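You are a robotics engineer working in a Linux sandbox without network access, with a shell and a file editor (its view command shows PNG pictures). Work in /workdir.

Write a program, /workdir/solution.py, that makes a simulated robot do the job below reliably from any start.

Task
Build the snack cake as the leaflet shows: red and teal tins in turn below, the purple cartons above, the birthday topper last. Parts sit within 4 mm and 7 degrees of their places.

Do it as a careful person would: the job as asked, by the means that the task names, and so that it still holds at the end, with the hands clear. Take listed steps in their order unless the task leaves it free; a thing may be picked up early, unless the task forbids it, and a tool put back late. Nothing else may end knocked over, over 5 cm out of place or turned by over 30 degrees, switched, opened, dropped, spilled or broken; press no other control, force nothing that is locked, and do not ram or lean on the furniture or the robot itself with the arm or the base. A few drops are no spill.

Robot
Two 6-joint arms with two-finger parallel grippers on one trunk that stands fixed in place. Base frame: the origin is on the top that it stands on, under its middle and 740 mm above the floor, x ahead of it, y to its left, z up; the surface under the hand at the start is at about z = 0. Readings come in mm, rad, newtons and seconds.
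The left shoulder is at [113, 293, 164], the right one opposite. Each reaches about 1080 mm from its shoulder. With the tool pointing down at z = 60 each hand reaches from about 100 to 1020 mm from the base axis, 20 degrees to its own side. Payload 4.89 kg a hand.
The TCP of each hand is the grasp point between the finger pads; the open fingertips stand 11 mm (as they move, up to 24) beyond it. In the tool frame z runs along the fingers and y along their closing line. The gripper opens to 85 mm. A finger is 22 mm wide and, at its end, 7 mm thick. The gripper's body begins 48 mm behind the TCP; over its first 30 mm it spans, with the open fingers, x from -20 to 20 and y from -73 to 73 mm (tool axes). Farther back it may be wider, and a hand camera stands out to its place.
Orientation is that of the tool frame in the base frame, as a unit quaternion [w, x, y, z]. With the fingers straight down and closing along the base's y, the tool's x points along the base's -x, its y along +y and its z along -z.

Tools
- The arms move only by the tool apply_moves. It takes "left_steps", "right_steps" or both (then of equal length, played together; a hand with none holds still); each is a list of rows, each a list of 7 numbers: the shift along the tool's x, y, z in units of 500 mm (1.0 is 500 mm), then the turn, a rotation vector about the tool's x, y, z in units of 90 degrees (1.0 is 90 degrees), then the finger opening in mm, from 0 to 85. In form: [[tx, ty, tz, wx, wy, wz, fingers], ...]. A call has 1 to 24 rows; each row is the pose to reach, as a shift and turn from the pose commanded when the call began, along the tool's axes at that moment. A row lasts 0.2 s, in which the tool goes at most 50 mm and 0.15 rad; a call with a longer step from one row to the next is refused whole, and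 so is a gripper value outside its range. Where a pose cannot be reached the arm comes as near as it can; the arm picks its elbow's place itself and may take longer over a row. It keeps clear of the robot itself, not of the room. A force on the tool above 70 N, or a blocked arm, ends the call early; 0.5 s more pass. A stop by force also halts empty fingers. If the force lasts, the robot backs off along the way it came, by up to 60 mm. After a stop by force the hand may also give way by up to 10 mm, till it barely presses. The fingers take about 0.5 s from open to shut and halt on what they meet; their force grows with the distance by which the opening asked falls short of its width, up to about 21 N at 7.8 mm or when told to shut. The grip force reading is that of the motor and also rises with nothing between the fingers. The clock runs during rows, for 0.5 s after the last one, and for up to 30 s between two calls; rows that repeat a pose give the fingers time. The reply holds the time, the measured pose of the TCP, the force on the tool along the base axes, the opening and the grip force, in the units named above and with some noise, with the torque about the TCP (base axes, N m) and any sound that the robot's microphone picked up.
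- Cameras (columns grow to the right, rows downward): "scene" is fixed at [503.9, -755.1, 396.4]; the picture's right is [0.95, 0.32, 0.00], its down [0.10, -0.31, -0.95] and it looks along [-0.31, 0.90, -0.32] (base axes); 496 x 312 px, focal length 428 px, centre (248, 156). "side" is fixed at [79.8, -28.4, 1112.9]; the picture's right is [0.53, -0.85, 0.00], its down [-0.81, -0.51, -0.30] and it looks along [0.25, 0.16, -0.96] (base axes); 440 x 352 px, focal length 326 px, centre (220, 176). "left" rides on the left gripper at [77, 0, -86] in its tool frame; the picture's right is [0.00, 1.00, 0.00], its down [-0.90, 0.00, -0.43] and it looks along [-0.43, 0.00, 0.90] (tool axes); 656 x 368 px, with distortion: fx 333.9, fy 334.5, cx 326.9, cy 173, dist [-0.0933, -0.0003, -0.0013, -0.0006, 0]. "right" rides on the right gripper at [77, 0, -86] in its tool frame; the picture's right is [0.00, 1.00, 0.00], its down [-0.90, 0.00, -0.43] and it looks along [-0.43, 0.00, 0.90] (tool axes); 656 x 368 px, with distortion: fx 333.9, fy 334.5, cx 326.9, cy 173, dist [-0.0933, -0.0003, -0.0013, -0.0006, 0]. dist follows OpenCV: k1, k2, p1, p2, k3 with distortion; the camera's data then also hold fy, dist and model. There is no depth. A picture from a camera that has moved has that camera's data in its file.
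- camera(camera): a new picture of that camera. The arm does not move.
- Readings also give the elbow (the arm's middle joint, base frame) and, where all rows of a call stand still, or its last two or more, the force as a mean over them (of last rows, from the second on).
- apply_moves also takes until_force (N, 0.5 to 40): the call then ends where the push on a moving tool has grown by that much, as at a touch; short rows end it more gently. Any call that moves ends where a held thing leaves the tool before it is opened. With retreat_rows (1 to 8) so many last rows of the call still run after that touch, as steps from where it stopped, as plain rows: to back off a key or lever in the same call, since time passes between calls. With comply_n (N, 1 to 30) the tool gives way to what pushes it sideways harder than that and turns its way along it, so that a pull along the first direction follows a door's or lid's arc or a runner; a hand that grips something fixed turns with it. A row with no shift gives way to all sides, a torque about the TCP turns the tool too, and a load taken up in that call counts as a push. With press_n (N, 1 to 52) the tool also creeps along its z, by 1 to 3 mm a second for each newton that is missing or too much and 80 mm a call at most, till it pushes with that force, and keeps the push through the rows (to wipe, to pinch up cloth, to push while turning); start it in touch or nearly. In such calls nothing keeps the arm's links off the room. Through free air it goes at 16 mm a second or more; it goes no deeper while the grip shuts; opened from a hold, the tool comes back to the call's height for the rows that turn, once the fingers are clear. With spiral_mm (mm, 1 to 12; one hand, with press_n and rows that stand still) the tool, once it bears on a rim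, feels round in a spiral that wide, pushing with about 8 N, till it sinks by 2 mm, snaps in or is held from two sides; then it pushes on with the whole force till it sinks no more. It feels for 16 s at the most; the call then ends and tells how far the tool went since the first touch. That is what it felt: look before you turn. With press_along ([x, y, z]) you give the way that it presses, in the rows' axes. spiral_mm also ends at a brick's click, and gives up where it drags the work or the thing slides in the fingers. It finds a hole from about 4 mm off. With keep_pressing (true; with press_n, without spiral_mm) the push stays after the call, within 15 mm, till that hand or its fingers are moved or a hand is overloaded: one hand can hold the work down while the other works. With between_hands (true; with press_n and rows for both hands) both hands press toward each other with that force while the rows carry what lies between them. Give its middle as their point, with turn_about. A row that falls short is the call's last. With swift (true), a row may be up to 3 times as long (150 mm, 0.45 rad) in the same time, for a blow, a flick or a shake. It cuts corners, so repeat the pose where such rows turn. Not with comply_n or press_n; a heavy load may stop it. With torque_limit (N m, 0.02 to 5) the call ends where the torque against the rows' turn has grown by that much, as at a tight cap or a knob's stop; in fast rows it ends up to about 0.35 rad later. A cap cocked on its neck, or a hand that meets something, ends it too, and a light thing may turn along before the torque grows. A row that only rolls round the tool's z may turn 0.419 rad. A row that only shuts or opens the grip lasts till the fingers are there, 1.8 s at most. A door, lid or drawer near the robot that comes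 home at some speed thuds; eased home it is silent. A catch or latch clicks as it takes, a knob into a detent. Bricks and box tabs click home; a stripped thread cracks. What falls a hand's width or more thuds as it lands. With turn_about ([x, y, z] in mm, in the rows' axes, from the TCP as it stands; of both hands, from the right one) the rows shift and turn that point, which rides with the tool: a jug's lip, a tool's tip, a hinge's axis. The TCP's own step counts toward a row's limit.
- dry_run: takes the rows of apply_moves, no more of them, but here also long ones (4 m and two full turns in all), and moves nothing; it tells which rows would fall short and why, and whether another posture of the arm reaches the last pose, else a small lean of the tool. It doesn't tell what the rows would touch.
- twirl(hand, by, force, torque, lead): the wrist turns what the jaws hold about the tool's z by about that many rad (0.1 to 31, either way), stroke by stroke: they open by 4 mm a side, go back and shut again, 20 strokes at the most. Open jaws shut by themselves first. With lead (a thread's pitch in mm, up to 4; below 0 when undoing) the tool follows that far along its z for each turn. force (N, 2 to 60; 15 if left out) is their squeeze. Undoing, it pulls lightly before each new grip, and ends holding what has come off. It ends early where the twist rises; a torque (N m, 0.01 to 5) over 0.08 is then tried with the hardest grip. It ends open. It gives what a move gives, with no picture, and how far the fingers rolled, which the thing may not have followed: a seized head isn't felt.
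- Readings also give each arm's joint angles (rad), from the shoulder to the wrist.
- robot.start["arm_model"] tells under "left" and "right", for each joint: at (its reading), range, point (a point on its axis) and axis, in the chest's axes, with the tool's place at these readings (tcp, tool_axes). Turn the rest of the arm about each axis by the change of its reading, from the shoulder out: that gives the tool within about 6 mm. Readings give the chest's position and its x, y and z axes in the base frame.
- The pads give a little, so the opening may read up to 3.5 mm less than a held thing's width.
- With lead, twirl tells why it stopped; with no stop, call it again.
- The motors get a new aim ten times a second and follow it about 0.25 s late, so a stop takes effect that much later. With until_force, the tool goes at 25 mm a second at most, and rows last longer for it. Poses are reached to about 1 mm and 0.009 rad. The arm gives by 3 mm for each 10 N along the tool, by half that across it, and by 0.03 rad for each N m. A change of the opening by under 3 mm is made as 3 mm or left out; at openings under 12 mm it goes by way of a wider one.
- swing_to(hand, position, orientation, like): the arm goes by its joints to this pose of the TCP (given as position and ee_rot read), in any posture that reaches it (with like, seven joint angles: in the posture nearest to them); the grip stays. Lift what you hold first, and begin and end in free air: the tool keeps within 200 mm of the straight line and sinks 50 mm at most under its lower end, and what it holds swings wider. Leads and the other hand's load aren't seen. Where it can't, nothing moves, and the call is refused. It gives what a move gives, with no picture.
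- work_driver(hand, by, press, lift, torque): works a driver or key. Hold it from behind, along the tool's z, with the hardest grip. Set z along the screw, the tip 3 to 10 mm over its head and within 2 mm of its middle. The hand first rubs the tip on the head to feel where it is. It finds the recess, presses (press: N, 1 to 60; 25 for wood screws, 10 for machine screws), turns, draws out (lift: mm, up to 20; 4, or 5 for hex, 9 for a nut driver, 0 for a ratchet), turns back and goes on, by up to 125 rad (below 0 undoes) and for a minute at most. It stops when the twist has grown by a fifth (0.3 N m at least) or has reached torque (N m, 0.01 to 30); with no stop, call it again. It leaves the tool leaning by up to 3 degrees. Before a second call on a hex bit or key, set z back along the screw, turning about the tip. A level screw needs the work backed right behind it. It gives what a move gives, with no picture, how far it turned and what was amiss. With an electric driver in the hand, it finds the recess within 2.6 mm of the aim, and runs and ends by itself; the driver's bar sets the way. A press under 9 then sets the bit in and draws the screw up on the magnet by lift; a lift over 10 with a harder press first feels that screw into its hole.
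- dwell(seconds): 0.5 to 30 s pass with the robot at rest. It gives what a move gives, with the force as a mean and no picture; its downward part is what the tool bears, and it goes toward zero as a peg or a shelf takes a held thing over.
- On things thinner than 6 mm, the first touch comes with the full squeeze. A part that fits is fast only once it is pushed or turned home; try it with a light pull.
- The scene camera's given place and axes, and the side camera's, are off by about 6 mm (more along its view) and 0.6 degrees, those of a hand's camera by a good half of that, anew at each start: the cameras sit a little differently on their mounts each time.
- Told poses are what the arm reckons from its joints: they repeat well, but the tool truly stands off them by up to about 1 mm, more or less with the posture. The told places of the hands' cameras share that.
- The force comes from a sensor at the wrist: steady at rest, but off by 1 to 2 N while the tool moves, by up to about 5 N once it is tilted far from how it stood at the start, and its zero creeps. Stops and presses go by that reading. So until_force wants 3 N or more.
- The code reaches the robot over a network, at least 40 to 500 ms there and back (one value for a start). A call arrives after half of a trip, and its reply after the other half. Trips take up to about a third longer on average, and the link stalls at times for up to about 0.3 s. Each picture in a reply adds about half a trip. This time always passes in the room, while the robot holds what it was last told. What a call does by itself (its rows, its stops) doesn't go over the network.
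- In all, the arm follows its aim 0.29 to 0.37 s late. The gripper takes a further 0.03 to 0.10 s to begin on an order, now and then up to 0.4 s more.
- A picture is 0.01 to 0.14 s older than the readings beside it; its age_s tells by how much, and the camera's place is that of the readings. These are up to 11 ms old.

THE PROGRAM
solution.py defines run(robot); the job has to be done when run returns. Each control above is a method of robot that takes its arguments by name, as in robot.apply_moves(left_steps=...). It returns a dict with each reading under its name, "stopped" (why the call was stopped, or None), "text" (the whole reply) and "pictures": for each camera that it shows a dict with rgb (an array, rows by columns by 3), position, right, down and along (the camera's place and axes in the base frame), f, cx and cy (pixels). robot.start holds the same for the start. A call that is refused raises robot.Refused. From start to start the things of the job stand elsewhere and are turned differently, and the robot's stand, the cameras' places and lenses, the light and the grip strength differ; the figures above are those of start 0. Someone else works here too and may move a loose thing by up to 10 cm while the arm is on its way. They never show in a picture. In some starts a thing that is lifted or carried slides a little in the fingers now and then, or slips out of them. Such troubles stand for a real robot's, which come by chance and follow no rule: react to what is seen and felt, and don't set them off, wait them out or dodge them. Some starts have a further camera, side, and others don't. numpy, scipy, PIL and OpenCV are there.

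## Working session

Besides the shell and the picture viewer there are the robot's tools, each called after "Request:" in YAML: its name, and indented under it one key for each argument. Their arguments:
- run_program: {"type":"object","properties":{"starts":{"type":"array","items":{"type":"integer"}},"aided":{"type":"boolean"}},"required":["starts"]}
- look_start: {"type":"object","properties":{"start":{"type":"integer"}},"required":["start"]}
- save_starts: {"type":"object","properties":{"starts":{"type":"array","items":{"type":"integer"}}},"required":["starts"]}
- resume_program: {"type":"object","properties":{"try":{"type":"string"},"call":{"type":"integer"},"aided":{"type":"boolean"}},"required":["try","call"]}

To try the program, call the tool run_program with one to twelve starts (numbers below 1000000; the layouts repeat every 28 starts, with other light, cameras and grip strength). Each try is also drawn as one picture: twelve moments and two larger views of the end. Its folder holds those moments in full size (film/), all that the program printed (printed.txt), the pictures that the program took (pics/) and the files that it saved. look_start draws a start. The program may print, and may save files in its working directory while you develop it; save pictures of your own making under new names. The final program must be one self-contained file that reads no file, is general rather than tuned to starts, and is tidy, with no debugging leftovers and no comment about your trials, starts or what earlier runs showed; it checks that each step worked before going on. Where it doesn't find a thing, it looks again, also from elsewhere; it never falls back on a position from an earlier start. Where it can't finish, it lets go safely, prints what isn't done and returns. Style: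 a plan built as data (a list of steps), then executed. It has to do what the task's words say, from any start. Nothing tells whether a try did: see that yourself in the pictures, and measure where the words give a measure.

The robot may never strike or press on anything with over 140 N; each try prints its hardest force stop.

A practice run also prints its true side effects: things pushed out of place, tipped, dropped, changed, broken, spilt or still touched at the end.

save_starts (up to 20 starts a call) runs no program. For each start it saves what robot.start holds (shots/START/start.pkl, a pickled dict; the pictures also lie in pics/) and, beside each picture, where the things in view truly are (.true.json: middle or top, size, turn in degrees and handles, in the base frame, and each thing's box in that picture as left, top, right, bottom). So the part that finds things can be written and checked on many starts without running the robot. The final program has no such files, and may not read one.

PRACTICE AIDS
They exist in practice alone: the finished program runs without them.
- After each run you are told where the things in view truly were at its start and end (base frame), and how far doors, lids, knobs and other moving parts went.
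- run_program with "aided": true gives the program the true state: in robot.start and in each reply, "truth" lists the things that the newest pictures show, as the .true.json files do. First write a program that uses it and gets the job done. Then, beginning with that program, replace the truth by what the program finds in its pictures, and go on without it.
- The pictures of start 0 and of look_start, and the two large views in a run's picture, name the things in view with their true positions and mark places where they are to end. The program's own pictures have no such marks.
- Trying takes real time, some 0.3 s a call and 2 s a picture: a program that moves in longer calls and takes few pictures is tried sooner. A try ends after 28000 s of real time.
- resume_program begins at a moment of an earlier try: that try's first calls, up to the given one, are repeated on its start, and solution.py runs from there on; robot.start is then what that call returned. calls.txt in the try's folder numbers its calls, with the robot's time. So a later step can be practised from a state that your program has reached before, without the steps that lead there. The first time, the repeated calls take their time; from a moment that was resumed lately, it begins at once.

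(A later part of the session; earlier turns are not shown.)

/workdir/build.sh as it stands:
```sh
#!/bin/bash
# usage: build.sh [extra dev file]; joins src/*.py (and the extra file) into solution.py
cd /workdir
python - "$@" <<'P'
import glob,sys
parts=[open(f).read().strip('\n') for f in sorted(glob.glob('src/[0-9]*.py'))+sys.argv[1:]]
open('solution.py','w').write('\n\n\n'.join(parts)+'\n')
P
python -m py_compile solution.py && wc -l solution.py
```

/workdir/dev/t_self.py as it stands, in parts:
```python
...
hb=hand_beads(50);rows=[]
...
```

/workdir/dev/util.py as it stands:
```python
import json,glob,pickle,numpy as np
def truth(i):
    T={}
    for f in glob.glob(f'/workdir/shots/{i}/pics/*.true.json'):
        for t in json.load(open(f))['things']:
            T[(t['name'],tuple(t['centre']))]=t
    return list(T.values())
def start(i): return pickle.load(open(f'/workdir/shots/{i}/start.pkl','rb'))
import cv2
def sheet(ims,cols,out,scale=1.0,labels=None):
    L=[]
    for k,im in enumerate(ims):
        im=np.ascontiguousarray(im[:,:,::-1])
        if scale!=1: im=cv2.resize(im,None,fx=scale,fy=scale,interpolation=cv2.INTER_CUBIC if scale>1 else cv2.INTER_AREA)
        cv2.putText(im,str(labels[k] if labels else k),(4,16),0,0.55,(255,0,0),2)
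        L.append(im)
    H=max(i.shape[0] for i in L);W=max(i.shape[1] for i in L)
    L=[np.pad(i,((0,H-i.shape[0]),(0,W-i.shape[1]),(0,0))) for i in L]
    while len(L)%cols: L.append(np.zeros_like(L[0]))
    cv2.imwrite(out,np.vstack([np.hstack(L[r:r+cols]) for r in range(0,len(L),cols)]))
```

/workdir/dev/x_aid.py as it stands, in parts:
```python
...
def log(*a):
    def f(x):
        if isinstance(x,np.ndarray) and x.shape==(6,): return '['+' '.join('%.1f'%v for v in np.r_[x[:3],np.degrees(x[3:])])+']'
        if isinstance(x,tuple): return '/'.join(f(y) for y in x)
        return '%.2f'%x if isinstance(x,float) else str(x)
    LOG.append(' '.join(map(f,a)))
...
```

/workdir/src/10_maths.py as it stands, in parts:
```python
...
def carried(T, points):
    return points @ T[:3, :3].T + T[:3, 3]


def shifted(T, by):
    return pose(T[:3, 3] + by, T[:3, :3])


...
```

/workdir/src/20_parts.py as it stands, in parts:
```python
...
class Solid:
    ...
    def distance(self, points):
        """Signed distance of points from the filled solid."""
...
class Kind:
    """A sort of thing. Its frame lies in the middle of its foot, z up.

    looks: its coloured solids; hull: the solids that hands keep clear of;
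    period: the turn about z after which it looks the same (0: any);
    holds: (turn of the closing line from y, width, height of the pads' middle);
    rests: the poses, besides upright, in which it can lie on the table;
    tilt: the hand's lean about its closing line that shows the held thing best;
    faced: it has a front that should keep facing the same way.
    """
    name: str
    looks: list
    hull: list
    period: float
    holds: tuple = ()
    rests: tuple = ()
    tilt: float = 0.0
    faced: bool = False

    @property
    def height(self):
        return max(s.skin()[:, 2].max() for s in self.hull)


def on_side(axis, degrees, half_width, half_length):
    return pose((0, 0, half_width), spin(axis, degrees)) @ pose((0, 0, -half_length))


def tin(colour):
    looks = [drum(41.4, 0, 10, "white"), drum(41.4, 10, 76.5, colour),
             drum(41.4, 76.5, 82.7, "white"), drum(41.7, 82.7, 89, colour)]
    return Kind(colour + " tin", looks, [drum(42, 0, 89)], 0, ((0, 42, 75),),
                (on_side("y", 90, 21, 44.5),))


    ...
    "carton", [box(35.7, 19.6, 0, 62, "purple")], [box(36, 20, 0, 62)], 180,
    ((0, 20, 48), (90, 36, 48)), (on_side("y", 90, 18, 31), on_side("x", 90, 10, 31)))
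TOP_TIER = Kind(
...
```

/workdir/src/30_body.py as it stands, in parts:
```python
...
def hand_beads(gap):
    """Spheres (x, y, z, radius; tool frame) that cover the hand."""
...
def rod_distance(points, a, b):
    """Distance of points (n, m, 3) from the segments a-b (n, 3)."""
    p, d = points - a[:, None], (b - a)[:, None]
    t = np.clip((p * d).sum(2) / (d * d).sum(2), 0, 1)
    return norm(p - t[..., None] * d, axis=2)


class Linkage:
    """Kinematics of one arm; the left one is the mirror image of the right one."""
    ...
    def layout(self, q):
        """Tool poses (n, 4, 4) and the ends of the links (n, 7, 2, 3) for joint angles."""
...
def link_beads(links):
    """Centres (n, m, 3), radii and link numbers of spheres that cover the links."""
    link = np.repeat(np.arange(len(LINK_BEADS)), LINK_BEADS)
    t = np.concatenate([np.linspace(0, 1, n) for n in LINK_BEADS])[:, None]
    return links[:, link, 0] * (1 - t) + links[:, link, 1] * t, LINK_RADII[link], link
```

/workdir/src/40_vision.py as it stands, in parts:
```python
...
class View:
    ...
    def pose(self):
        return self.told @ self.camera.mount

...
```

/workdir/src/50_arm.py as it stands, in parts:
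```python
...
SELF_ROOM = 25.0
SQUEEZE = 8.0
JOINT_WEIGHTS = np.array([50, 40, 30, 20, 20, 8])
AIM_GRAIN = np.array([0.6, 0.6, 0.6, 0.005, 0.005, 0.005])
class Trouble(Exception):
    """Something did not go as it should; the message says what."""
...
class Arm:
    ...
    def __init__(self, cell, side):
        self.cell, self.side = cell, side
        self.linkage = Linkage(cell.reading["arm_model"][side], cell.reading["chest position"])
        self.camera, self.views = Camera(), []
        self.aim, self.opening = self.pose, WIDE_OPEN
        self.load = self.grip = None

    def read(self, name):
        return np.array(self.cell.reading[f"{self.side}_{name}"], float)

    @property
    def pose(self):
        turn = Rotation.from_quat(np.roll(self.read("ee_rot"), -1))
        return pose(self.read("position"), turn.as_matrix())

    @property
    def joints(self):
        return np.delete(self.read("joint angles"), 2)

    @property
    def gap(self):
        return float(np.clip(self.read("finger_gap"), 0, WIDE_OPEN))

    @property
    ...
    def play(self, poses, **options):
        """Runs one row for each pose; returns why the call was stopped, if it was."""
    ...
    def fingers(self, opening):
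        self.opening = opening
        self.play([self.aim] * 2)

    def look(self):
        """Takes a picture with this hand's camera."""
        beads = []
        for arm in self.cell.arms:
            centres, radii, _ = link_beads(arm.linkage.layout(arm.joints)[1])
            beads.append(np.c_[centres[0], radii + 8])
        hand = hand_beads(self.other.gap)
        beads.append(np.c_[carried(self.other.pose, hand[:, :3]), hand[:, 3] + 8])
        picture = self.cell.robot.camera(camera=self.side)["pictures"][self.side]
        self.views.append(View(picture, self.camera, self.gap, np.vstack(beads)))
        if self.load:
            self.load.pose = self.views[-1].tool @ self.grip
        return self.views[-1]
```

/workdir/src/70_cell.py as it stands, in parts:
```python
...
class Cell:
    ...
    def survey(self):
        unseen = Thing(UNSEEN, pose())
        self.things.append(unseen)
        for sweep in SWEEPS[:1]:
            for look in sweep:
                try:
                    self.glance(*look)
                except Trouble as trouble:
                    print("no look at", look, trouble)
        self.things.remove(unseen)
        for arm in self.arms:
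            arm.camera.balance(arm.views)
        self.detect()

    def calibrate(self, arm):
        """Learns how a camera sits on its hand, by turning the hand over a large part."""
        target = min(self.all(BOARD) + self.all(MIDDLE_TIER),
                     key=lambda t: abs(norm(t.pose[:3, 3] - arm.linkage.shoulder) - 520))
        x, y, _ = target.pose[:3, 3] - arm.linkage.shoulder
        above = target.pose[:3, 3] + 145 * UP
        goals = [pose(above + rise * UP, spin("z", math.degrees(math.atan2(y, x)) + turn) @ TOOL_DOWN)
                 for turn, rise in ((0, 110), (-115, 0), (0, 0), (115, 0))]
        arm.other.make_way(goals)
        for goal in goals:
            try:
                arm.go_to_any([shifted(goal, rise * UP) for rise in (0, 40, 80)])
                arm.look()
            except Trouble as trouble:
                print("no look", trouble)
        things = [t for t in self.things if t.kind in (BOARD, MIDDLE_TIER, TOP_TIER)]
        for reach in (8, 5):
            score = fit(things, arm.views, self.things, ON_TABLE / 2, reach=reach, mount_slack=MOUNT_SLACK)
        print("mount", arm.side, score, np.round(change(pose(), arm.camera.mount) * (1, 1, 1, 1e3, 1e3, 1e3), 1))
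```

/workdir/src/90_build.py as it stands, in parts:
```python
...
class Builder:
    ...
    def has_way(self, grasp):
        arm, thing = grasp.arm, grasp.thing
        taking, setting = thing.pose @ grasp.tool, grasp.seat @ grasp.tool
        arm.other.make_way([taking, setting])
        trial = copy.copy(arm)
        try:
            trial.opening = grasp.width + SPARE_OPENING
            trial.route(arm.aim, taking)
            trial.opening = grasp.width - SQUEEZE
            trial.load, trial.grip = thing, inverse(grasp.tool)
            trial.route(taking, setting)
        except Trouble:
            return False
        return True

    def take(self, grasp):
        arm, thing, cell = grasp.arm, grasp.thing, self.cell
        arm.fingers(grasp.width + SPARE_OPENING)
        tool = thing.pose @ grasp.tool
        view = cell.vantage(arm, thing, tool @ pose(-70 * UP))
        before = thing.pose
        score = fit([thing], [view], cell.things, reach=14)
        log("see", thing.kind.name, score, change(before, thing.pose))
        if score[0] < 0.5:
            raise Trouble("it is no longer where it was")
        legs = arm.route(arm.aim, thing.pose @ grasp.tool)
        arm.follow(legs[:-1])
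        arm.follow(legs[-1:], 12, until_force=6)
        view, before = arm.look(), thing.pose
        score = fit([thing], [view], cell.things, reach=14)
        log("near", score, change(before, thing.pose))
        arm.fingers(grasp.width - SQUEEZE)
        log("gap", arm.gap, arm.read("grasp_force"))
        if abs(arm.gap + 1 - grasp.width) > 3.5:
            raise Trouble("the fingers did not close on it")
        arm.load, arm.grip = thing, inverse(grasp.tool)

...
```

Request:
run_program:
  starts: [1]
  aided: true

```text
start 1: the program ran to its end; ended at 1216 s after 936 calls; force stops 0; side effects: none; picture: runs/022_start1/film.png
truly, at the start (base frame, mm): round cake board middle [372.0, 93.0, 19.0], turned -147.0 degrees; square pillar middle [491.0, 276.0, 52.0], turned 25.0 degrees; red wafer roll tin middle [290.0, 319.0, 45.0], turned -23.0 degrees; teal wafer roll tin middle [327.0, 418.0, 45.0], turned -9.0 degrees; red wafer roll tin middle [207.0, 468.0, 45.0], turned 151.0 degrees; teal wafer roll tin middle [362.0, 527.0, 45.0], turned -22.0 degrees; red wafer roll tin middle [185.0, 162.0, 45.0], turned -161.0 degrees; teal wafer roll tin middle [384.0, 305.0, 45.0], turned 100.0 degrees; middle tier middle [396.0, -189.0, 42.0], turned -3.0 degrees; plum drop carton middle [129.0, 36.0, 31.0], turned 159.0 degrees; plum drop carton middle [100.0, -271.0, 31.0], turned 143.0 degrees; plum drop carton middle [105.0, -173.0, 31.0], turned 148.0 degrees; plum drop carton middle [250.0, -160.0, 31.0], turned -75.0 degrees; top tier middle [407.0, -347.0, 22.0], turned 96.0 degrees; birthday topper middle [428.0, 422.0, 57.0], turned -113.0 degrees; leaflet middle [624.0, 100.0, 133.0], turned -90.0 degrees
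truly, at the end (base frame, mm): round cake board middle [372.0, 93.0, 19.0], turned -147.0 degrees; square pillar middle [491.0, 276.0, 52.0], turned 25.0 degrees; red wafer roll tin middle [290.0, 319.0, 45.0], turned -25.0 degrees; teal wafer roll tin middle [327.0, 418.0, 45.0], turned -9.0 degrees; red wafer roll tin middle [207.0, 468.0, 45.0], turned 151.0 degrees; teal wafer roll tin middle [362.0, 527.0, 45.0], turned -21.0 degrees; red wafer roll tin middle [185.0, 163.0, 45.0], turned -163.0 degrees; teal wafer roll tin middle [384.0, 305.0, 45.0], turned 100.0 degrees; middle tier middle [396.0, -189.0, 42.0], turned -3.0 degrees; plum drop carton middle [129.0, 36.0, 31.0], turned 159.0 degrees; plum drop carton middle [100.0, -272.0, 31.0], turned 143.0 degrees; plum drop carton middle [105.0, -173.0, 31.0], turned 148.0 degrees; plum drop carton middle [250.0, -160.0, 31.0], turned -75.0 degrees; top tier middle [407.0, -347.0, 22.0], turned 96.0 degrees; birthday topper middle [428.0, 422.0, 57.0], turned -113.0 degrees; leaflet middle [624.0, 100.0, 133.0], turned -90.0 degrees
```

```bash
cd /workdir && cat runs/022_start1/log.txt | fold -w 250
```

```text
survey 16 0.00
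== red tin 41 30 41.5/0.6>40.1/7.0 41.5/0.1>40.1/6.6 41.5/0.0>40.1/6.5 41.3/0.0>40.1/5.9 41.5/0.0>40.1/5.8 41.5/0.0>40.1/6.6 41.3/0.1>39.6/9.2 41.3/0.0>39.6/5.6 41.3/0.0>39.6/5.5 41.3/0.0>39.6/5.5 41.3/0.1>39.6/5.4 41.3/0.0>39.6/4.7 41.3/0.1>39.6/5.4
 41.3/0.0>39.6/5.1 41.3/0.0>39.6/5.2 41.3/0.1>39.6/5.7 41.3/0.1>39.6/5.6 41.3/0.0>39.6/5.2 41.3/0.1>39.6/4.8 41.3/0.0>39.6/5.2 41.3/0.0>39.6/5.8 41.3/0.1>39.6/5.3 41.3/0.0>39.6/5.0 41.3/0.1>39.6/4.8 41.3/0.1>39.6/5.7 41.3/0.0>39.6/5.1 41.3/0.1>39.6/5
.2 41.3/0.1>39.6/5.0 41.3/0.0>39.6/5.3 41.3/0.1>39.6/5.2
== teal tin 41 30 41.5/0.3>39.6/5.0 41.5/0.0>39.6/5.4 41.3/0.2>39.6/4.9 41.3/0.0>39.6/5.3 41.3/0.1>39.6/5.2 41.3/0.0>39.6/4.8 41.3/0.2>39.6/4.7 41.3/0.0>39.6/5.4 41.3/0.0>39.6/4.8 41.3/0.1>39.6/5.5 41.3/0.0>39.6/5.3 41.3/0.0>39.6/5.3 41.3/0.1>39.6/4.
9 41.3/0.1>39.6/5.1 41.3/0.2>39.6/5.3 41.3/0.0>39.6/5.4 41.3/0.2>39.6/5.5 41.3/0.1>39.6/5.6 41.3/0.0>39.6/5.2 41.3/0.1>39.6/5.2 41.3/0.0>39.6/5.4 41.3/0.0>39.6/5.3 41.3/0.1>39.6/4.8 41.3/0.1>39.6/5.5 41.3/0.0>39.6/5.2 41.3/0.1>39.6/5.5 41.3/0.1>39.6/
5.4 41.3/0.1>39.6/5.3 41.3/0.1>39.6/5.0 41.3/0.1>39.6/5.5
== red tin 41.30 30 41.5/0.3>40.1/5.7 41.5/0.1>40.3/4.7 42.0/0.0>40.1/5.5 42.0/0.1>40.3/5.7 42.0/0.1>40.1/5.1 42.0/0.0>40.1/5.6 42.0/0.0>40.1/5.5 41.5/0.0>40.1/5.7 42.0/0.0>40.3/4.9 42.0/0.0>40.1/4.9 42.0/0.0>40.1/5.3 42.0/0.1>40.1/4.9 41.5/0.0>40.1/
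5.8 42.0/0.0>40.1/9.5 41.5/0.0>40.1/4.7 41.5/0.2>40.1/4.9 41.5/0.0>40.1/5.7 41.5/0.0>40.1/5.1 41.5/0.0>40.1/5.6 41.5/0.1>40.1/5.4 41.5/0.1>40.1/5.1 41.5/0.0>40.1/5.3 41.5/0.0>40.1/4.8 41.5/0.0>40.1/5.1 41.5/0.0>40.1/5.6 41.5/0.0>40.1/5.5 41.5/0.0>40.
1/5.5 41.5/0.1>40.1/5.7 41.5/0.0>40.1/5.9 41.5/0.0>40.1/4.1
== teal tin 41.30 30 41.5/0.3>40.3/8.1 41.5/1.2>40.3/7.2 41.5/0.5>40.3/7.5 42.0/0.2>40.3/6.9 42.0/0.1>40.3/7.0 42.0/0.0>40.3/7.1 41.5/0.0>40.3/7.0 42.0/0.1>40.3/6.9 42.0/0.0>40.3/7.4 42.0/0.0>40.3/5.3 41.3/0.6>40.3/6.1 41.3/0.4>40.3/6.4 41.3/0.6>40.3
/6.0 41.3/0.3>40.3/6.0 42.0/0.0>40.3/7.0 41.5/0.0>40.3/5.6 41.3/0.7>40.3/6.4 42.0/0.1>40.3/6.7 41.5/0.0>40.3/5.7 41.3/0.0>40.3/6.4 42.0/0.0>40.3/5.7 41.3/0.5>40.3/6.5 42.0/0.2>40.3/6.5 42.0/0.1>40.3/6.7 42.0/0.1>40.3/7.4 42.0/0.1>40.3/5.8 41.3/0.4>40
.3/6.5 42.0/0.0>40.3/5.5 41.3/0.1>40.3/6.4 42.0/0.0>40.3/7.4
== red tin 41.60 30 42.0/0.1>40.8/7.4 41.5/1.2>40.8/6.6 41.5/0.5>40.8/6.5 41.5/0.6>40.8/6.9 41.5/0.7>40.8/7.4 41.5/1.4>40.8/7.2 41.5/0.5>40.8/6.9 41.5/0.7>40.8/7.1 41.5/0.9>40.8/6.6 41.5/0.4>40.8/7.0 41.5/0.4>40.8/7.0 41.5/0.5>40.8/6.7 41.5/0.4>40.8/
7.5 41.5/1.4>40.8/7.2 41.5/0.8>40.8/6.2 41.5/1.2>40.8/7.3 41.5/0.8>40.8/6.3 42.0/1.2>40.8/7.3 41.5/0.9>40.8/7.1 41.5/0.9>40.8/7.3 41.5/0.8>40.8/6.9 42.0/1.4>40.8/7.5 41.5/0.9>40.8/7.1 42.0/1.0>40.8/6.8 42.0/0.6>40.8/7.4 41.5/0.8>40.8/6.7 42.0/0.3>40.
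8/6.7 41.5/1.2>40.8/6.9 42.0/1.2>40.8/7.2 41.5/0.9>40.8/7.2
== teal tin 41.60 30 41.5/0.4>40.8/6.7 41.5/0.9>40.3/6.4 42.0/0.1>40.3/6.3 41.5/0.2>40.3/5.3 42.0/0.1>40.3/5.3 41.5/0.0>40.3/4.9 42.0/0.1>40.3/5.1 42.0/0.1>40.3/5.0 42.0/0.1>40.3/5.0 42.0/0.0>40.3/5.3 41.5/0.0>40.3/4.9 42.0/0.1>40.3/5.3 42.0/0.1>40.3
/5.7 41.5/0.1>40.3/5.4 41.5/0.0>40.3/5.0 41.5/0.0>40.3/5.3 42.0/0.0>40.3/4.8 42.0/0.0>40.3/5.7 42.0/0.1>40.3/5.3 42.0/0.1>40.3/4.7 42.0/0.1>40.3/4.9 42.0/0.0>40.1/4.8 41.5/0.1>40.3/3.2 42.0/0.1>40.1/5.5 41.5/0.1>40.3/4.4 41.5/0.0>40.3/3.5 42.0/0.0>40
.1/4.7 41.5/0.2>40.3/3.8 42.0/0.1>40.1/5.2 41.5/0.1>40.3/3.5
== carton 35 30 35.5/1.2>34.1/7.6 36.0/1.1>34.3/6.3 35.5/1.1>34.3/5.9 35.5/1.3>34.3/5.5 35.5/1.5>34.3/5.9 35.5/1.3>34.3/5.5 35.5/1.4>34.3/6.0 35.5/1.2>34.3/5.4 35.5/1.3>34.3/5.2 35.5/1.4>34.3/6.1 35.5/1.1>34.3/5.5 35.5/1.4>34.3/5.9 35.5/1.1>34.3/5.7 
35.5/1.0>34.3/5.2 35.5/0.8>34.3/5.8 35.5/1.1>34.3/6.1 35.5/1.2>34.3/6.0 35.5/1.4>34.3/5.9 35.5/0.8>34.3/5.6 35.5/1.3>34.3/5.3 35.5/1.6>34.3/5.9 35.5/0.8>34.3/5.7 35.5/1.2>34.3/6.1 35.5/1.1>34.3/6.0 35.5/0.4>34.3/6.2 35.5/1.1>34.3/5.6 35.5/1.2>34.3/5.
8 35.5/1.4>34.3/5.6 35.5/1.4>34.3/5.4 35.5/1.1>34.3/6.0
== carton 35.30 30 35.5/1.2>34.3/5.8 35.5/0.9>34.3/6.0 35.5/1.3>34.3/5.3 35.5/1.2>34.3/5.6 35.5/0.6>34.3/5.3 35.5/1.3>34.3/5.5 35.5/1.2>34.3/6.2 35.5/1.7>34.3/6.3 35.5/1.3>34.3/5.0 35.5/1.3>34.3/5.6 35.5/1.5>34.3/5.8 35.5/0.8>34.3/5.5 35.5/1.0>34.1/6
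.8 36.0/0.7>34.1/6.5 36.0/0.4>34.1/6.4 36.0/0.2>34.1/7.0 36.0/0.3>34.1/6.9 36.0/0.3>34.1/6.5 36.0/0.5>34.1/7.1 36.0/0.0>34.1/6.5 36.0/0.4>34.1/7.6 36.0/0.1>34.1/6.7 36.0/0.7>34.1/6.6 36.0/1.0>34.1/6.3 36.0/0.2>34.1/6.8 36.0/0.1>34.1/6.1 36.0/0.1>34.1
/6.8 36.0/0.1>34.1/6.8 36.0/0.2>34.1/6.2 36.0/0.1>34.1/6.9
== carton 35.60 30 36.0/0.9>34.3/4.9 36.0/0.2>34.3/5.0 36.0/0.0>34.3/5.1 36.0/0.1>34.3/4.6 36.0/0.1>34.3/5.3 36.0/0.0>34.3/4.9 36.0/0.1>34.3/4.6 36.0/0.1>34.3/5.4 36.0/0.3>34.1/6.0 36.0/0.9>34.3/5.1 36.0/0.0>34.3/5.0 36.0/0.2>34.1/5.7 36.0/0.4>34.1/6
.3 36.0/0.1>34.3/5.2 36.0/0.1>34.3/5.4 36.0/0.1>34.3/4.9 36.0/0.0>34.3/5.4 36.0/0.1>34.3/5.1 36.0/0.0>34.3/4.7 36.0/0.1>34.3/5.5 36.0/0.2>34.3/5.3 36.0/0.0>34.3/5.0 36.0/0.1>34.3/5.6 36.0/0.3>34.3/4.7 36.0/0.1>34.3/5.5 36.0/0.7>34.3/4.6 36.0/0.1>34.3
/4.1 36.0/0.1>34.3/5.1 36.0/0.0>34.3/5.5 36.0/0.1>34.3/4.4
== carton 36 30 36.0/0.0>34.3/4.9 36.0/0.0>34.3/5.8 36.0/0.0>34.3/4.8 36.0/0.0>34.3/5.4 36.0/0.1>34.1/9.1 36.0/0.1>34.3/4.9 36.0/0.0>34.1/9.2 36.0/0.1>34.8/3.7 36.5/0.0>34.8/3.9 36.5/0.0>34.3/4.2 36.0/0.2>34.3/5.4 36.0/0.1>31.9/20.9 36.0/0.0>34.1/2.0
 35.5/0.1>34.1/2.3 35.5/0.0>34.1/2.1 35.5/0.1>33.6/2.3 36.7/0.0>33.6/2.3 36.5/0.0>33.6/2.1 36.5/0.1>33.6/2.5 36.5/0.0>33.6/2.5 36.5/0.0>33.6/2.1 36.5/0.0>33.6/2.3 36.5/0.0>33.6/1.9 36.5/0.1>33.6/2.3 36.5/0.0>33.6/2.1 36.5/0.0>33.6/2.6 36.5/0.0>33.6/1
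.9 36.5/0.1>33.6/2.7 36.5/0.2>33.6/2.9 36.5/0.1>33.6/1.9
```

```bash
cd /workdir && python - <<'E'
import re
def sub(f,a,b,n=1):
    s=open(f).read(); assert s.count(a)>=1,(f,a); open(f,'w').write(s.replace(a,b) if n==0 else s.replace(a,b,n))
sub('src/20_parts.py','''    faced: it has a front that should keep facing the same way.
''','''    faced: it has a front that should keep facing the same way;
    soft: a hard grip would dent it.
''')
sub('src/20_parts.py','''    faced: bool = False
''','''    faced: bool = False
    soft: bool = False
''')
sub('src/20_parts.py','''(on_side("y", 90, 21, 44.5),))''','''(on_side("y", 90, 21, 44.5),), soft=True)''')
sub('src/20_parts.py','''on_side("x", 90, 10, 31)))''','''on_side("x", 90, 10, 31)),
    soft=True)''')
sub('src/50_arm.py','''SQUEEZE = 8.0
''','''FIRM_SQUEEZE, SOFT_SQUEEZE, FELT = 8.0, 3.0, 0.35
''')
sub('src/50_arm.py','''        self.aim, self.opening = self.pose, WIDE_OPEN
''','''        self.aim, self.opening, self.span = self.pose, WIDE_OPEN, WIDE_OPEN
''')
sub('src/50_arm.py','''    @property
    def span(self):
        """The gap that the fingers have, or will have once they have done as asked."""
        return self.opening + SQUEEZE if self.load else self.opening

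''','')
sub('src/50_arm.py','''        self.opening = opening
        self.play([self.aim] * 2)
''','''        self.opening = opening
        self.play([self.aim] * 2)
        self.span = self.gap

    def close_on(self, width, soft):
        """Grips what is between the fingers; a soft thing is touched first, then squeezed."""
        if soft:
            for under in (1.0, 1.3, 1.6, 2.0, 2.4, 2.8):
                self.fingers(width - under)
                log("touch", self.gap, self.read("grasp_force"))
                if self.read("grasp_force") > FELT:
                    self.fingers(self.opening - SOFT_SQUEEZE)
                    break
                self.fingers(width + 4)
        else:
            self.fingers(width - FIRM_SQUEEZE)
        log("gap", self.gap, self.read("grasp_force"))
        if self.read("grasp_force") < 1.5 or abs(self.gap + 1 - width) > 3.5:
            raise Trouble("the fingers did not close on it")
''')
sub('src/90_build.py','''trial.opening = grasp.width + SPARE_OPENING''','''trial.span = grasp.width + SPARE_OPENING''')
sub('src/90_build.py','''trial.opening = grasp.width - SQUEEZE''','''trial.span = grasp.width''')
sub('src/90_build.py','''        arm.fingers(grasp.width - SQUEEZE)
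        log("gap", arm.gap, arm.read("grasp_force"))
        if abs(arm.gap + 1 - grasp.width) > 3.5:
            raise Trouble("the fingers did not close on it")
''','''        arm.close_on(grasp.width, thing.kind.soft)
''')
sub('src/70_cell.py','print("no look at"','log("no look at"');sub('src/70_cell.py','print("no look"','log("no look"');sub('src/70_cell.py','print("mount"','log("mount"')
E
./build.sh dev/x_aid.py
```

```text
1229 solution.py
```

Request:
run_program:
  starts: [1]
  aided: true

```text
start 1: the program ran to its end; ended at 239 s after 135 calls; force stops 0; side effects: none; picture: runs/023_start1/film.png
truly, at the start (base frame, mm): round cake board middle [372.0, 93.0, 19.0], turned -147.0 degrees; square pillar middle [491.0, 276.0, 52.0], turned 25.0 degrees; red wafer roll tin middle [290.0, 319.0, 45.0], turned -23.0 degrees; teal wafer roll tin middle [327.0, 418.0, 45.0], turned -9.0 degrees; red wafer roll tin middle [207.0, 468.0, 45.0], turned 151.0 degrees; teal wafer roll tin middle [362.0, 527.0, 45.0], turned -22.0 degrees; red wafer roll tin middle [185.0, 162.0, 45.0], turned -161.0 degrees; teal wafer roll tin middle [384.0, 305.0, 45.0], turned 100.0 degrees; middle tier middle [396.0, -189.0, 42.0], turned -3.0 degrees; plum drop carton middle [129.0, 36.0, 31.0], turned 159.0 degrees; plum drop carton middle [100.0, -271.0, 31.0], turned 143.0 degrees; plum drop carton middle [105.0, -173.0, 31.0], turned 148.0 degrees; plum drop carton middle [250.0, -160.0, 31.0], turned -75.0 degrees; top tier middle [407.0, -347.0, 22.0], turned 96.0 degrees; birthday topper middle [428.0, 422.0, 57.0], turned -113.0 degrees; leaflet middle [624.0, 100.0, 133.0], turned -90.0 degrees
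truly, at the end (base frame, mm): round cake board middle [373.0, 93.0, 19.0], turned -147.0 degrees; square pillar middle [372.0, 93.0, 68.0], turned 33.0 degrees; red wafer roll tin middle [315.0, 55.0, 61.0], turned -27.0 degrees; teal wafer roll tin middle [327.0, 418.0, 45.0], turned -9.0 degrees; red wafer roll tin middle [207.0, 468.0, 45.0], turned 151.0 degrees; teal wafer roll tin middle [376.0, 25.0, 61.0], turned -26.0 degrees; red wafer roll tin middle [433.0, 62.0, 61.0], turned -162.0 degrees; teal wafer roll tin middle [429.0, 130.0, 61.0], turned 108.0 degrees; middle tier middle [396.0, -189.0, 42.0], turned -3.0 degrees; plum drop carton middle [129.0, 36.0, 31.0], turned 159.0 degrees; plum drop carton middle [100.0, -271.0, 31.0], turned 143.0 degrees; plum drop carton middle [105.0, -173.0, 31.0], turned 148.0 degrees; plum drop carton middle [250.0, -160.0, 31.0], turned -75.0 degrees; top tier middle [407.0, -347.0, 22.0], turned 96.0 degrees; birthday topper middle [428.0, 422.0, 57.0], turned -113.0 degrees; topper holder middle [428.0, 422.0, 15.0], turned 67.0 degrees
 until_force=6)
    ~~~~~~~~~~^^^^^^^^^^^^^^^^^^^^^^^^^^^^^^
  File "solution.py", line 785, in follow
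    raise Trouble(f"the {self.side} arm fell short")
<run_path>.Trouble: the left arm fell short
```

```bash
cd /workdir && cat runs/023_start1/log.txt | cut -c1-260
```

```text
#0 #1 #2 #3 #4 #5 #6 #7 #8 #9
survey 17 30.10 #10 #11 #12 #13
mount left 0.96/5457 [0.8 -2.4 -5.5 -22.9 -166.2 51.6] #14 #15 #16 #17
mount right 0.98/6484 [-2.3 1.5 0.5 -183.3 -160.4 -11.5]
== pillar left 2.48 0.00 80.00 #18
see pillar 0.93/101 [-1.3 0.3 -0.1 0.0 0.0 -0.1] #19
near 0.41/148 [-0.5 -0.2 -0.1 0.0 0.0 0.3]
gap 30.00 24.4 #20
load 0.70/145 [0.1 0.1 -1.0 -0.1 -0.8 0.0]
base 0.96/939 [-1.5 -0.2 -0.3 0.0 0.0 -0.1] #21
load 0.56/148 [0.9 -0.1 -0.8 0.2 -0.2 -0.1]
base 0.97/952 [-0.1 -0.1 -0.0 0.0 0.0 0.0]
aim [-0.3 -0.2 -0.5 -0.2 -0.0 -0.1]
touch stopped in row 15 (left hand): the force on the tool changed by as much as was asked; the commanded pose now lies on the row's line, as far along as the tool got 1.48 [-0.3 -0.2  0.8] [ 0.   -0.04  0.03] #22
placed 0.85/167 [-1.9 0.9 0.7 0.3 0.7 0.0]
== red tin left 2.65 0.00 106.30 #23
see red tin 0.68/262 [-0.8 0.2 -0.2 0.0 0.0 0.0] #24
near 0.62/416 [-0.0 -0.0 -0.0 0.0 0.0 0.0]
touch 41.30 1.5
gap 40.30 7.5 #25
load 0.67/311 [-0.4 -0.1 -0.4 0.0 -0.2 0.0]
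base 0.96/680 [0.4 0.9 -0.3 0.0 0.0 -0.1] #26
load 0.71/312 [-0.1 0.0 0.1 -0.1 0.0 -0.0]
base 0.91/718 [-0.1 -0.3 0.0 0.0 0.0 0.0]
aim [0.2 0.1 0.0 0.3 0.3 0.1]
touch stopped in row 10 (left hand): the force on the tool changed by as much as was asked; the commanded pose now lies on the row's line, as far along as the tool got -0.05 [-0.6  0.2  1.4] [-0.01 -0.06 -0.01] #27
placed 0.80/223 [-0.6 0.3 -0.2 0.2 -0.0 -0.0]
== teal tin left 3.14 0.00 135.40 #28
see teal tin 0.69/249 [-0.2 -0.3 -0.6 0.0 0.0 0.0] #29
near 0.71/414 [0.2 0.0 0.0 0.0 0.0 0.0]
touch 41.50 1.4
gap 40.30 8.2 #30
load 0.70/309 [0.3 0.1 0.7 0.2 -0.0 0.0]
base 0.97/457 [0.2 -0.5 0.1 0.0 0.0 -0.0] #31
load 0.68/309 [-0.1 0.1 0.1 0.1 -0.0 0.0]
base 0.96/469 [0.3 0.1 -0.0 0.0 0.0 0.0]
aim [0.3 -0.4 0.5 -0.3 0.1 -0.1]
touch stopped in row 10 (left hand): the force on the tool changed by as much as was asked; the commanded pose now lies on the row's line, as far along as the tool got -0.29 [0.1 0.5 1.1] [-0.09  0.03  0.03] #32
placed 0.80/210 [-1.4 0.7 -0.8 0.1 0.2 -0.0]
== teal tin left 2.97 0.00 169.40 #33
see teal tin 0.78/258 [-0.9 0.3 -0.4 0.0 0.0 0.0] #34
near 0.82/416 [-0.2 -0.1 -0.0 0.0 0.0 -0.0]
touch 41.30 1.0
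gap 40.10 6.6 #35
load 0.67/308 [-0.7 -0.0 -0.6 0.2 -0.8 0.0]
base 0.92/525 [-0.6 0.3 -0.1 0.0 0.0 0.1] #36
load 0.64/297 [0.2 -0.0 -0.3 0.1 0.3 0.0]
base 0.90/506 [-0.2 -0.0 -0.1 0.0 0.0 0.0]
aim [0.1 0.4 0.3 0.3 -0.1 0.1]
touch stopped in row 10 (left hand): the force on the tool changed by as much as was asked; the commanded pose now lies on the row's line, as far along as the tool got -0.35 [ 0.1 -0.3  1.3] [0.04 0.01 0.01] #37
placed 0.61/235 [-0.4 0.0 -1.2 -0.0 0.0 0.0]
== red tin left 3.09 0.00 195.10 #38
see red tin 0.84/266 [-0.2 0.4 -0.3 0.0 0.0 0.0] #39
near 0.75/415 [-0.5 -0.3 0.1 0.0 0.0 0.0]
touch 41.50 0.2
touch 41.50 1.8
gap 39.60 7.4 #40
load 0.56/300 [-1.0 0.2 0.3 -0.0 -0.2 -0.0]
base 0.98/538 [0.3 -0.1 0.2 0.0 0.0 -0.1] #41
load 0.59/298 [0.5 0.2 -0.8 -0.2 -0.1 -0.0]
base 0.94/517 [-0.1 -0.0 0.1 0.0 0.0 -0.0]
aim [0.9 0.1 0.0 -0.1 -0.0 0.2]
touch stopped in row 10 (left hand): the force on the tool changed by as much as was asked; the commanded pose now lies on the row's line, as far along as the tool got -0.14 [-0.3 -0.1  1.2] [-0.01 -0.07  0.  ] #42
placed 0.71/234 [0.1 -0.4 -1.4 0.4 -0.1 -0.0]
== red tin left 9.74 15.00 226.00 #43
see red tin 0.92/286 [-0.2 -0.4 0.3 0.0 0.0 0.0]
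Traceback (most recent call last):
  File "solution.py", line 1226, in run
    try: _run(Spy(robot))
         ~~~~^^^^^^^^^^^^
  File "solution.py", line 1189, in run
    Builder(robot, make_plan()).run()
    ~~~~~~~~~~~~~~~~~~~~~~~~~~~~~~~^^
  File "solution.py", line 1184, in run
    self.take(grasp)
    ~~~~~~~~~^^^^^^^
  File "solution.py", line 1113, in take
    arm.follow(legs[-1:], 12, until_force=6)
    ~~~~~~~~~~^^^^^^^^^^^^^^^^^^^^^^^^^^^^^^
  File "solution.py", line 785, in follow
    raise Trouble(f"the {self.side} arm fell short")
<run_path>.Trouble: the left arm fell short
```

```bash
cd /workdir && tail -4 runs/023_start1/calls.txt; cat > solution.py <<'E'
def run(robot):
    s=robot.start
    print(s['text'][-1500:] if 'left_position' not in s else [s[k] for k in('left_position','left_ee_rot','left_joint angles')], [l for l in s['text'].split('\n') if not l.startswith(('left_','right','chest','clock'))])
    r=robot.dry_run(left_steps=[[0,0,z/500,0,0,0,56] for z in (10,20,30,40,50,60)])
    print(r['text'][-900:])
E
```

```text
132 234.8 s apply_moves
133 235.0 s camera
134 236.5 s apply_moves
135 238.8 s apply_moves
```

Request:
resume_program:
  try: "023_start1"
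  call: 135
  aided: true

```text
start 1: the program ran to its end; ended at 239 s after 1 calls; force stops 0; side effects: none; picture: runs/024_start1/film.png
truly, at the start (base frame, mm): round cake board middle [372.0, 93.0, 19.0], turned -147.0 degrees; square pillar middle [491.0, 276.0, 52.0], turned 25.0 degrees; red wafer roll tin middle [290.0, 319.0, 45.0], turned -23.0 degrees; teal wafer roll tin middle [327.0, 418.0, 45.0], turned -9.0 degrees; red wafer roll tin middle [207.0, 468.0, 45.0], turned 151.0 degrees; teal wafer roll tin middle [362.0, 527.0, 45.0], turned -22.0 degrees; red wafer roll tin middle [185.0, 162.0, 45.0], turned -161.0 degrees; teal wafer roll tin middle [384.0, 305.0, 45.0], turned 100.0 degrees; middle tier middle [396.0, -189.0, 42.0], turned -3.0 degrees; plum drop carton middle [129.0, 36.0, 31.0], turned 159.0 degrees; plum drop carton middle [100.0, -271.0, 31.0], turned 143.0 degrees; plum drop carton middle [105.0, -173.0, 31.0], turned 148.0 degrees; plum drop carton middle [250.0, -160.0, 31.0], turned -75.0 degrees; top tier middle [407.0, -347.0, 22.0], turned 96.0 degrees; birthday topper middle [428.0, 422.0, 57.0], turned -113.0 degrees; leaflet middle [624.0, 100.0, 133.0], turned -90.0 degrees
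truly, at the end (base frame, mm): round cake board middle [373.0, 93.0, 19.0], turned -147.0 degrees; square pillar middle [372.0, 93.0, 68.0], turned 33.0 degrees; red wafer roll tin middle [315.0, 55.0, 61.0], turned -27.0 degrees; teal wafer roll tin middle [327.0, 418.0, 45.0], turned -9.0 degrees; red wafer roll tin middle [207.0, 468.0, 45.0], turned 151.0 degrees; teal wafer roll tin middle [376.0, 25.0, 61.0], turned -26.0 degrees; red wafer roll tin middle [433.0, 62.0, 61.0], turned -162.0 degrees; teal wafer roll tin middle [429.0, 130.0, 61.0], turned 108.0 degrees; middle tier middle [396.0, -189.0, 42.0], turned -3.0 degrees; plum drop carton middle [129.0, 36.0, 31.0], turned 159.0 degrees; plum drop carton middle [100.0, -271.0, 31.0], turned 143.0 degrees; plum drop carton middle [105.0, -173.0, 31.0], turned 148.0 degrees; plum drop carton middle [250.0, -160.0, 31.0], turned -75.0 degrees; top tier middle [407.0, -347.0, 22.0], turned 96.0 degrees; birthday topper middle [428.0, 422.0, 57.0], turned -113.0 degrees; topper holder middle [428.0, 422.0, 15.0], turned 67.0 degrees
[[210.9, 468.7, 92.7], [0.02, 0.982, 0.139, -0.129], [-0.956, -0.763, 0.0, 2.655, 1.684, 1.731, 2.484]] ["left hand out of reach, approached as far as the arm can: row 6 (row 6: the arm would meet the robot's body; short by 7.0 mm and 0.0 rad)", "left joints allow a turn about the tool's z of: [0.0, -0.524]"]
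left hand would fall short: row 1, 2, 3, 4, 5, 6 (row 1: the arm would meet the robot's body; short by 10.0 mm and 0.0 rad; no clear posture reaches the last pose from here; it does with the tool turned by [-0.227, 0.122, 0.052] rad about the base axes)
```

```bash
cd /workdir && cat dev/why.py dev/t_self.py dev/t_plan.py
```

```text
def why(self,T,gap=None,cargo=None):
    q=self.linkage.joints(T)
    if np.isnan(q).any(): return 'noIK'
    tools,links=self.linkage.layout(q);centres,radii,link=link_beads(links);hand=hand_beads(self.gap if gap is None else gap)
    if cargo is not None: hand=np.vstack([hand,np.c_[cargo,np.zeros(len(cargo))]])
    centres=np.hstack([centres,carried(tools[0],hand[:,:3])[None]]);radii=np.r_[radii,hand[:,3]];link=np.r_[link,np.full(len(hand),7)];R=np.r_[LINK_ROOM,0][link];c={}
    def add(n,v,m=slice(None)): c[f'{n}-{link[m][v.argmin()]}']=v.min()
    for t in self.cell.things: add(t.kind.name,nearest(t.solids('hull'),centres,radii)[0]-R)
    add('wall',REACH_AHEAD-centres[0,:,0]-radii);add('head',HEADROOM-centres[0,:,2]-radii)
    for n,b,f in(('mast',self.cell.fixtures,1),('other',self.other.solids(self.other.joints),1),('foot',self.linkage.foot,3)): m=link>=f;add(n,nearest(b,centres[:,m],radii[m])[0]-SELF_ROOM,m)
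    for near,f in((0,4),(1,4),(3,7)): m=link>=f;add(f'self{near}',rod_distance(centres[:,m],links[:,near,0],links[:,near,1])[0]-radii[m]-LINK_RADII[near]-SELF_ROOM,m)
    k=min(c,key=c.get);return f'{k}:{c[k]:.0f}'
import glob,pickle,re
for f in sorted(glob.glob('/workdir/src/[0-3]*.py')): exec(open(f).read())
from util import start
s=start(1);A=Linkage(s['arm_model']['left'],np.array(s['chest position']))
D=pickle.load(open('../runs/005_start1/dry.pkl','rb'))
hb=hand_beads(50);rows=[]
for T,q0,t in D:
    q=A.joints(T)
    if np.isnan(q).any(): continue
    assert abs(q[0]-q0).max()<.01
    T2,L=A.layout(q);assert abs(T2[0]-T).max()<1e-6
    P,r,k=link_beads(L);P=np.concatenate([P,carried(T,hb[:,:3])[None]],1);r=np.r_[r,hb[:,3]];k=np.r_[k,np.full(len(hb),7)]
    c={}
    for j,first in((0,4),(1,4),(3,7)):
        m=k>=first;d=rod_distance(P[:,m],L[:,j,0],L[:,j,1])[0]-r[m]-LINK_RADII[j];c[f'L{j}-{k[m][d.argmin()]}']=d.min()
    m=k>=3
    c['foot']=min((x.distance(P[0,m])-r[m]).min() for x in A.foot);c['mast']=min((x.distance(P[0])-r).min() for x in MAST)
    w=min(c,key=c.get)
    if t.startswith('every'): rows.append((c[w],w,'ok'))
    elif "short: row 3 (row 3: the arm would meet the robot's body" in t: rows.append((c[w],w,'BAD '+re.search(r'short by ([\d.]+ mm and [\d.]+)',t).group(1)))
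rows.sort()
print('; '.join(f'{a:.0f} {b} {c}' for a,b,c in rows if (-25<a<30) or (a>30 and c!='ok') or (a<0 and c=='ok')))
from load import *
exec(open('why.py').read())
import heapq
W=float(os.environ.get('W',6))
class Fake:
    class Refused(Exception): pass
    def __init__(s,i):
        s.start=start(i);s.r=dict(s.start);s.n=0;s.rows=0
    def apply_moves(s,**kw):
        for a in s.cell.arms:
            rows=kw.get(a.side+'_steps')
            if rows is None: continue
            r=np.array(rows[-1]);T=a.pose@nudged(pose(),np.r_[r[:3]*500,r[3:6]*np.pi/2]);q=a.linkage.joints(T)[0];s.n+=1;s.rows+=len(rows)
            P=[pose()]+[nudged(pose(),np.r_[np.array(x[:3])*500,np.array(x[3:6])*np.pi/2]) for x in rows]
            for A,B in zip(P,P[1:]): d=change(A,B);assert norm(d[:3])<=50 and norm(d[3:])<=.15,d
            s.r={**s.r,a.side+'_position':T[:3,3],a.side+'_ee_rot':np.roll(Rotation.from_matrix(T[:3,:3]).as_quat(),1),a.side+'_joint angles':np.insert(q,2,0),a.side+'_finger_gap':r[6],'stopped':None}
        return s.r
class C:
    def __init__(s,i):
        s.robot=Fake(i);s.robot.cell=s;s.reading=s.robot.start;s.things=things_of(truth(i));s.fixtures=[MAST]+[drum(80,-40,40,at=pose(p['position'])) for n,p in s.reading['pictures'].items() if n in('scene','side')];s.arms=[Arm(s,h) for h in('left','right')]
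        b=s.one(BOARD)
        if i==9: s.things.append(Thing(CARTON,pose((148,241,0),spin('z',89))))
        if not any(t.kind is HOLDER for t in s.things): s.things.append(Thing(HOLDER,shifted(s.one(TOPPER).pose,-5*UP)))
        if not any(t.kind is LEAFLET for t in s.things):
            pts=np.vstack([x.skin() for t in s.things for x in t.solids('hull')])
            for dx,dy in itertools.product((505,535),(0,-30,30,-60,60,-100,100,-150,150,-300)):
                L=Thing(LEAFLET,pose((dx,b.pose[1,3]+dy,0)))
                if min(x.distance(pts).min() for x in L.solids('hull'))>15: break
            s.things.append(L)
        s.things.append(Thing(Kind('stand',MAST_FOOT,MAST_FOOT,360),pose()))
    def one(s,k): return next(t for t in s.things if t.kind is k)
if __name__=='__main__':
  for i in map(int,sys.argv[1:]):
    c=C(i);plan=make_plan();t0=time.time();out=[]
    while True:
        todo=[s for s in plan if not s.thing]
        if not todo: break
        ready=[s for s in todo if s.stage==todo[0].stage];placed=[s.thing for s in plan];g=None
        near=min(c.arms,key=lambda a:norm(a.linkage.shoulder-c.one(BOARD).pose[:3,3]));sh=near.linkage.shoulder;rej=0
        for st in sorted(ready,key=lambda st:-norm((c.one(st.base).pose@st.seat)[:3,3]-sh)):
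            loose=[t for t in c.things if t.kind is st.kind and t not in placed]
            az=lambda t:np.sign(sh[1])*math.atan2(t.pose[1,3]-sh[1],t.pose[0,3]-sh[0])
            for g in itertools.islice(heapq.merge(*[grasps(c.arms,t,c.one(st.base).pose@st.seat) for t in loose],key=lambda g:g.cost-W*max(az(g.thing),0)),12):
                a=g.arm;P=g.thing.pose@g.tool;S=g.seat@g.tool
                try:
                    a.other.make_way([P,S]);a.fingers(g.width+SPARE_OPENING);a.route(a.aim,P);a.fingers(g.width)
                    c.things.remove(g.thing);a.load=g.thing;a.grip=inverse(g.tool);a.route(P,S);break
                except Trouble as e: rej+=1
                finally:
                    a.load=None
                    if g.thing not in c.things: c.things.append(g.thing)
            else: g=None
            if g: break
        if not g: out.append('NONE:'+ready[0].kind.name);ready[0].thing=Thing(ready[0].kind,None);[c.things.remove(t) for t in loose[:0]];continue
        a=g.arm;P=g.thing.pose@g.tool;S=g.seat@g.tool;msg=''
        try:
            a.other.make_way([P,S]);a.fingers(g.width+SPARE_OPENING);a.go(P);a.fingers(g.width)
            c.things.remove(g.thing);a.load=g.thing;a.grip=inverse(g.tool);a.go(S)
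        except Trouble as e:
            G=S if a.load else P;msg='!'+str(e)[4]+('L' if a.load else 'E')
            if os.environ.get('V'): print(st.kind.name,a.side,e,a.aim[:3,3],G[:3,3],[why(a,shifted(T,z*UP)) for T in(a.aim,G) for z in(0,100,300-T[2,3])],a.other.aim[:3,3],why(a.other,a.other.aim))
        if g.thing not in c.things: c.things.append(g.thing)
        g.thing.pose=g.seat;st.thing=g.thing;a.load=None
        if not msg: a.fingers(g.width+SPARE_OPENING);a.glide(shifted(a.aim,70*UP))
        out.append(f'{st.kind.name[:3]}{a.side[0].upper()}{180-lean(S):.0f}/{g.cost:.0f}{msg}{"*"*rej}')
    print(i,' '.join(out),f'{time.time()-t0:.0f}s',c.robot.rows,flush=True)
```

```bash
cd /workdir/dev && cat > a.py <<'E'
from load import *
s=start(1);A=Linkage(s['arm_model']['left'],np.array(s['chest position']))
def terms(A,T,gap):
    q=A.joints(T);T2,L=A.layout(q);hb=hand_beads(gap);P,r,k=link_beads(L);P=np.concatenate([P,carried(T,hb[:,:3])[None]],1);r=np.r_[r,hb[:,3]];k=np.r_[k,np.full(len(hb),7)];c={}
    for j,first in((0,3),(1,4),(2,5),(3,6)):
        for l in range(first,8):
            m=k==l;c[f'L{j}-{l}']=(rod_distance(P[:,m],L[:,j,0],L[:,j,1])[0]-r[m]-LINK_RADII[j]).min()
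    for l in range(3,8): m=k==l;c[f'foot-{l}']=min((x.distance(P[0,m])-r[m]).min() for x in A.foot)
    return c
if __name__=='__main__':
    T=pose((210.9, 468.7, 92.7),Rotation.from_quat(np.roll([0.02, 0.982, 0.139, -0.129],-1)).as_matrix())
    for dz in (20,0,-10,-25): print(dz,{k:round(v) for k,v in terms(A,shifted(T,dz*UP),56).items() if v<90})
    print(A.shoulder,A.limits)
E
python a.py; python t_self.py 2>&1 | tail -3 | cut -c1-1500
```

```text
20 {'L0-6': 76, 'L0-7': 27, 'L1-6': 85, 'L1-7': 35, 'L3-6': 76, 'foot-6': 88, 'foot-7': 57}
0 {'L0-6': 67, 'L0-7': 29, 'L1-4': 89, 'L1-5': 84, 'L1-6': 76, 'L1-7': 38, 'L3-6': 76, 'foot-3': 71, 'foot-4': 71, 'foot-6': 87, 'foot-7': 57}
-10 {'L0-4': 88, 'L0-5': 86, 'L0-6': 63, 'L0-7': 30, 'L1-4': 81, 'L1-5': 75, 'L1-6': 73, 'L1-7': 39, 'L3-6': 76, 'foot-3': 61, 'foot-4': 61, 'foot-6': 87, 'foot-7': 57}
-25 {'L0-3': 77, 'L0-4': 75, 'L0-5': 72, 'L0-6': 59, 'L0-7': 32, 'L1-4': 69, 'L1-5': 63, 'L1-6': 68, 'L1-7': 41, 'L3-6': 76, 'foot-3': 46, 'foot-4': 46, 'foot-5': 81, 'foot-6': 87, 'foot-7': 57}
[ 59.9 420.  163.9] [[-2.93  2.93]
 [-1.62  1.91]
 [ 0.07  2.82]
 [-1.11  4.72]
 [-2.93  2.93]
 [-3.01  3.01]]
    c['foot']=min((x.distance(P[0,m])-r[m]).min() for x in A.foot);c['mast']=min((x.distance(P[0])-r).min() for x in MAST)
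                                                                                                                     ^^^^
TypeError: 'Solid' object is not iterable
```

```bash
cd /workdir/dev && sed -i 's/min((x.distance(P\[0\])-r).min() for x in MAST)/(MAST.distance(P[0])-r).min()/' t_self.py && python t_self.py 2>&1 | tail -3 | cut -c1-2500; grep -n "dry" -B12 -A6 ../runs/005_start1/solution.py | tail -40
```

```text
-23 mast BAD 28.0 mm and 0.0; -18 L0-7 BAD 30.0 mm and 0.0; -15 mast BAD 32.0 mm and 0.0; -15 mast BAD 33.0 mm and 0.0; -14 L0-7 BAD 42.0 mm and 0.0; -10 mast BAD 19.0 mm and 0.0; -10 mast ok; -4 mast BAD 23.0 mm and 0.0; -3 mast BAD 151.0 mm and 0.0; -1 L0-7 BAD 49.0 mm and 0.0; 1 L0-7 BAD 26.0 mm and 0.0; 1 L0-7 BAD 15.0 mm and 0.0; 7 mast BAD 96.0 mm and 0.0; 8 mast ok; 8 L0-7 BAD 20.0 mm and 0.0; 8 L0-7 BAD 36.0 mm and 0.0; 9 foot ok; 10 L0-7 BAD 19.0 mm and 0.0; 10 L0-7 BAD 9.0 mm and 0.0; 11 mast ok; 13 mast ok; 14 L0-7 BAD 15.0 mm and 0.0; 16 L0-7 ok; 19 L0-7 ok; 20 L0-7 BAD 11.0 mm and 0.0; 20 foot ok; 20 L0-7 ok; 21 foot ok; 22 foot BAD 15.0 mm and 0.0; 22 foot BAD 13.0 mm and 0.0; 22 L0-7 ok; 24 mast ok; 24 foot ok; 24 mast ok; 26 L0-7 ok; 29 foot ok; 30 L0-7 ok
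129-    x.go('left',[400,300,300],down(0))
130-    out=[]
131-    p0,R0=x.pose('left')
132-    while len(out)<260:
133-        a=rng.uniform(-1.9,1.3);r=rng.uniform(100,330) if len(out)<200 else rng.uniform(250,500)
134-        if len(out)>=200: a=rng.uniform(-1.9,-1.2)
135-        T=pose([60+r*np.cos(a),420+r*np.sin(a),rng.uniform(50,300)],down(rng.uniform(-180,180),rng.choice([0,0,-30,-15,15,30,45])))
136-        q=ik(T,-1)
137-        if q is None: continue
138-        mid=pose([60+420*np.cos(a),420+420*np.sin(a),300],down(np.degrees(a)))
139-        if len(out)>=200: mid=pose([300,T[1,3],300],down(-30))
140-        rows=[[*(R0.T@(P[:3,3]-p0)/500),*(Rot.from_matrix(R0.T@P[:3,:3]).as_rotvec()/np.pi*2),50] for P in (mid,pose(mid[:3,3],T[:3,:3]),T)]
141:        try: t=robot.dry_run(left_steps=[[float(v) for v in r] for r in rows])['text']
142-        except robot.Refused as e: t='REF '+str(e)
143-        out.append((T,q,t))
144:    pickle.dump(out,open('dry.pkl','wb'))
```

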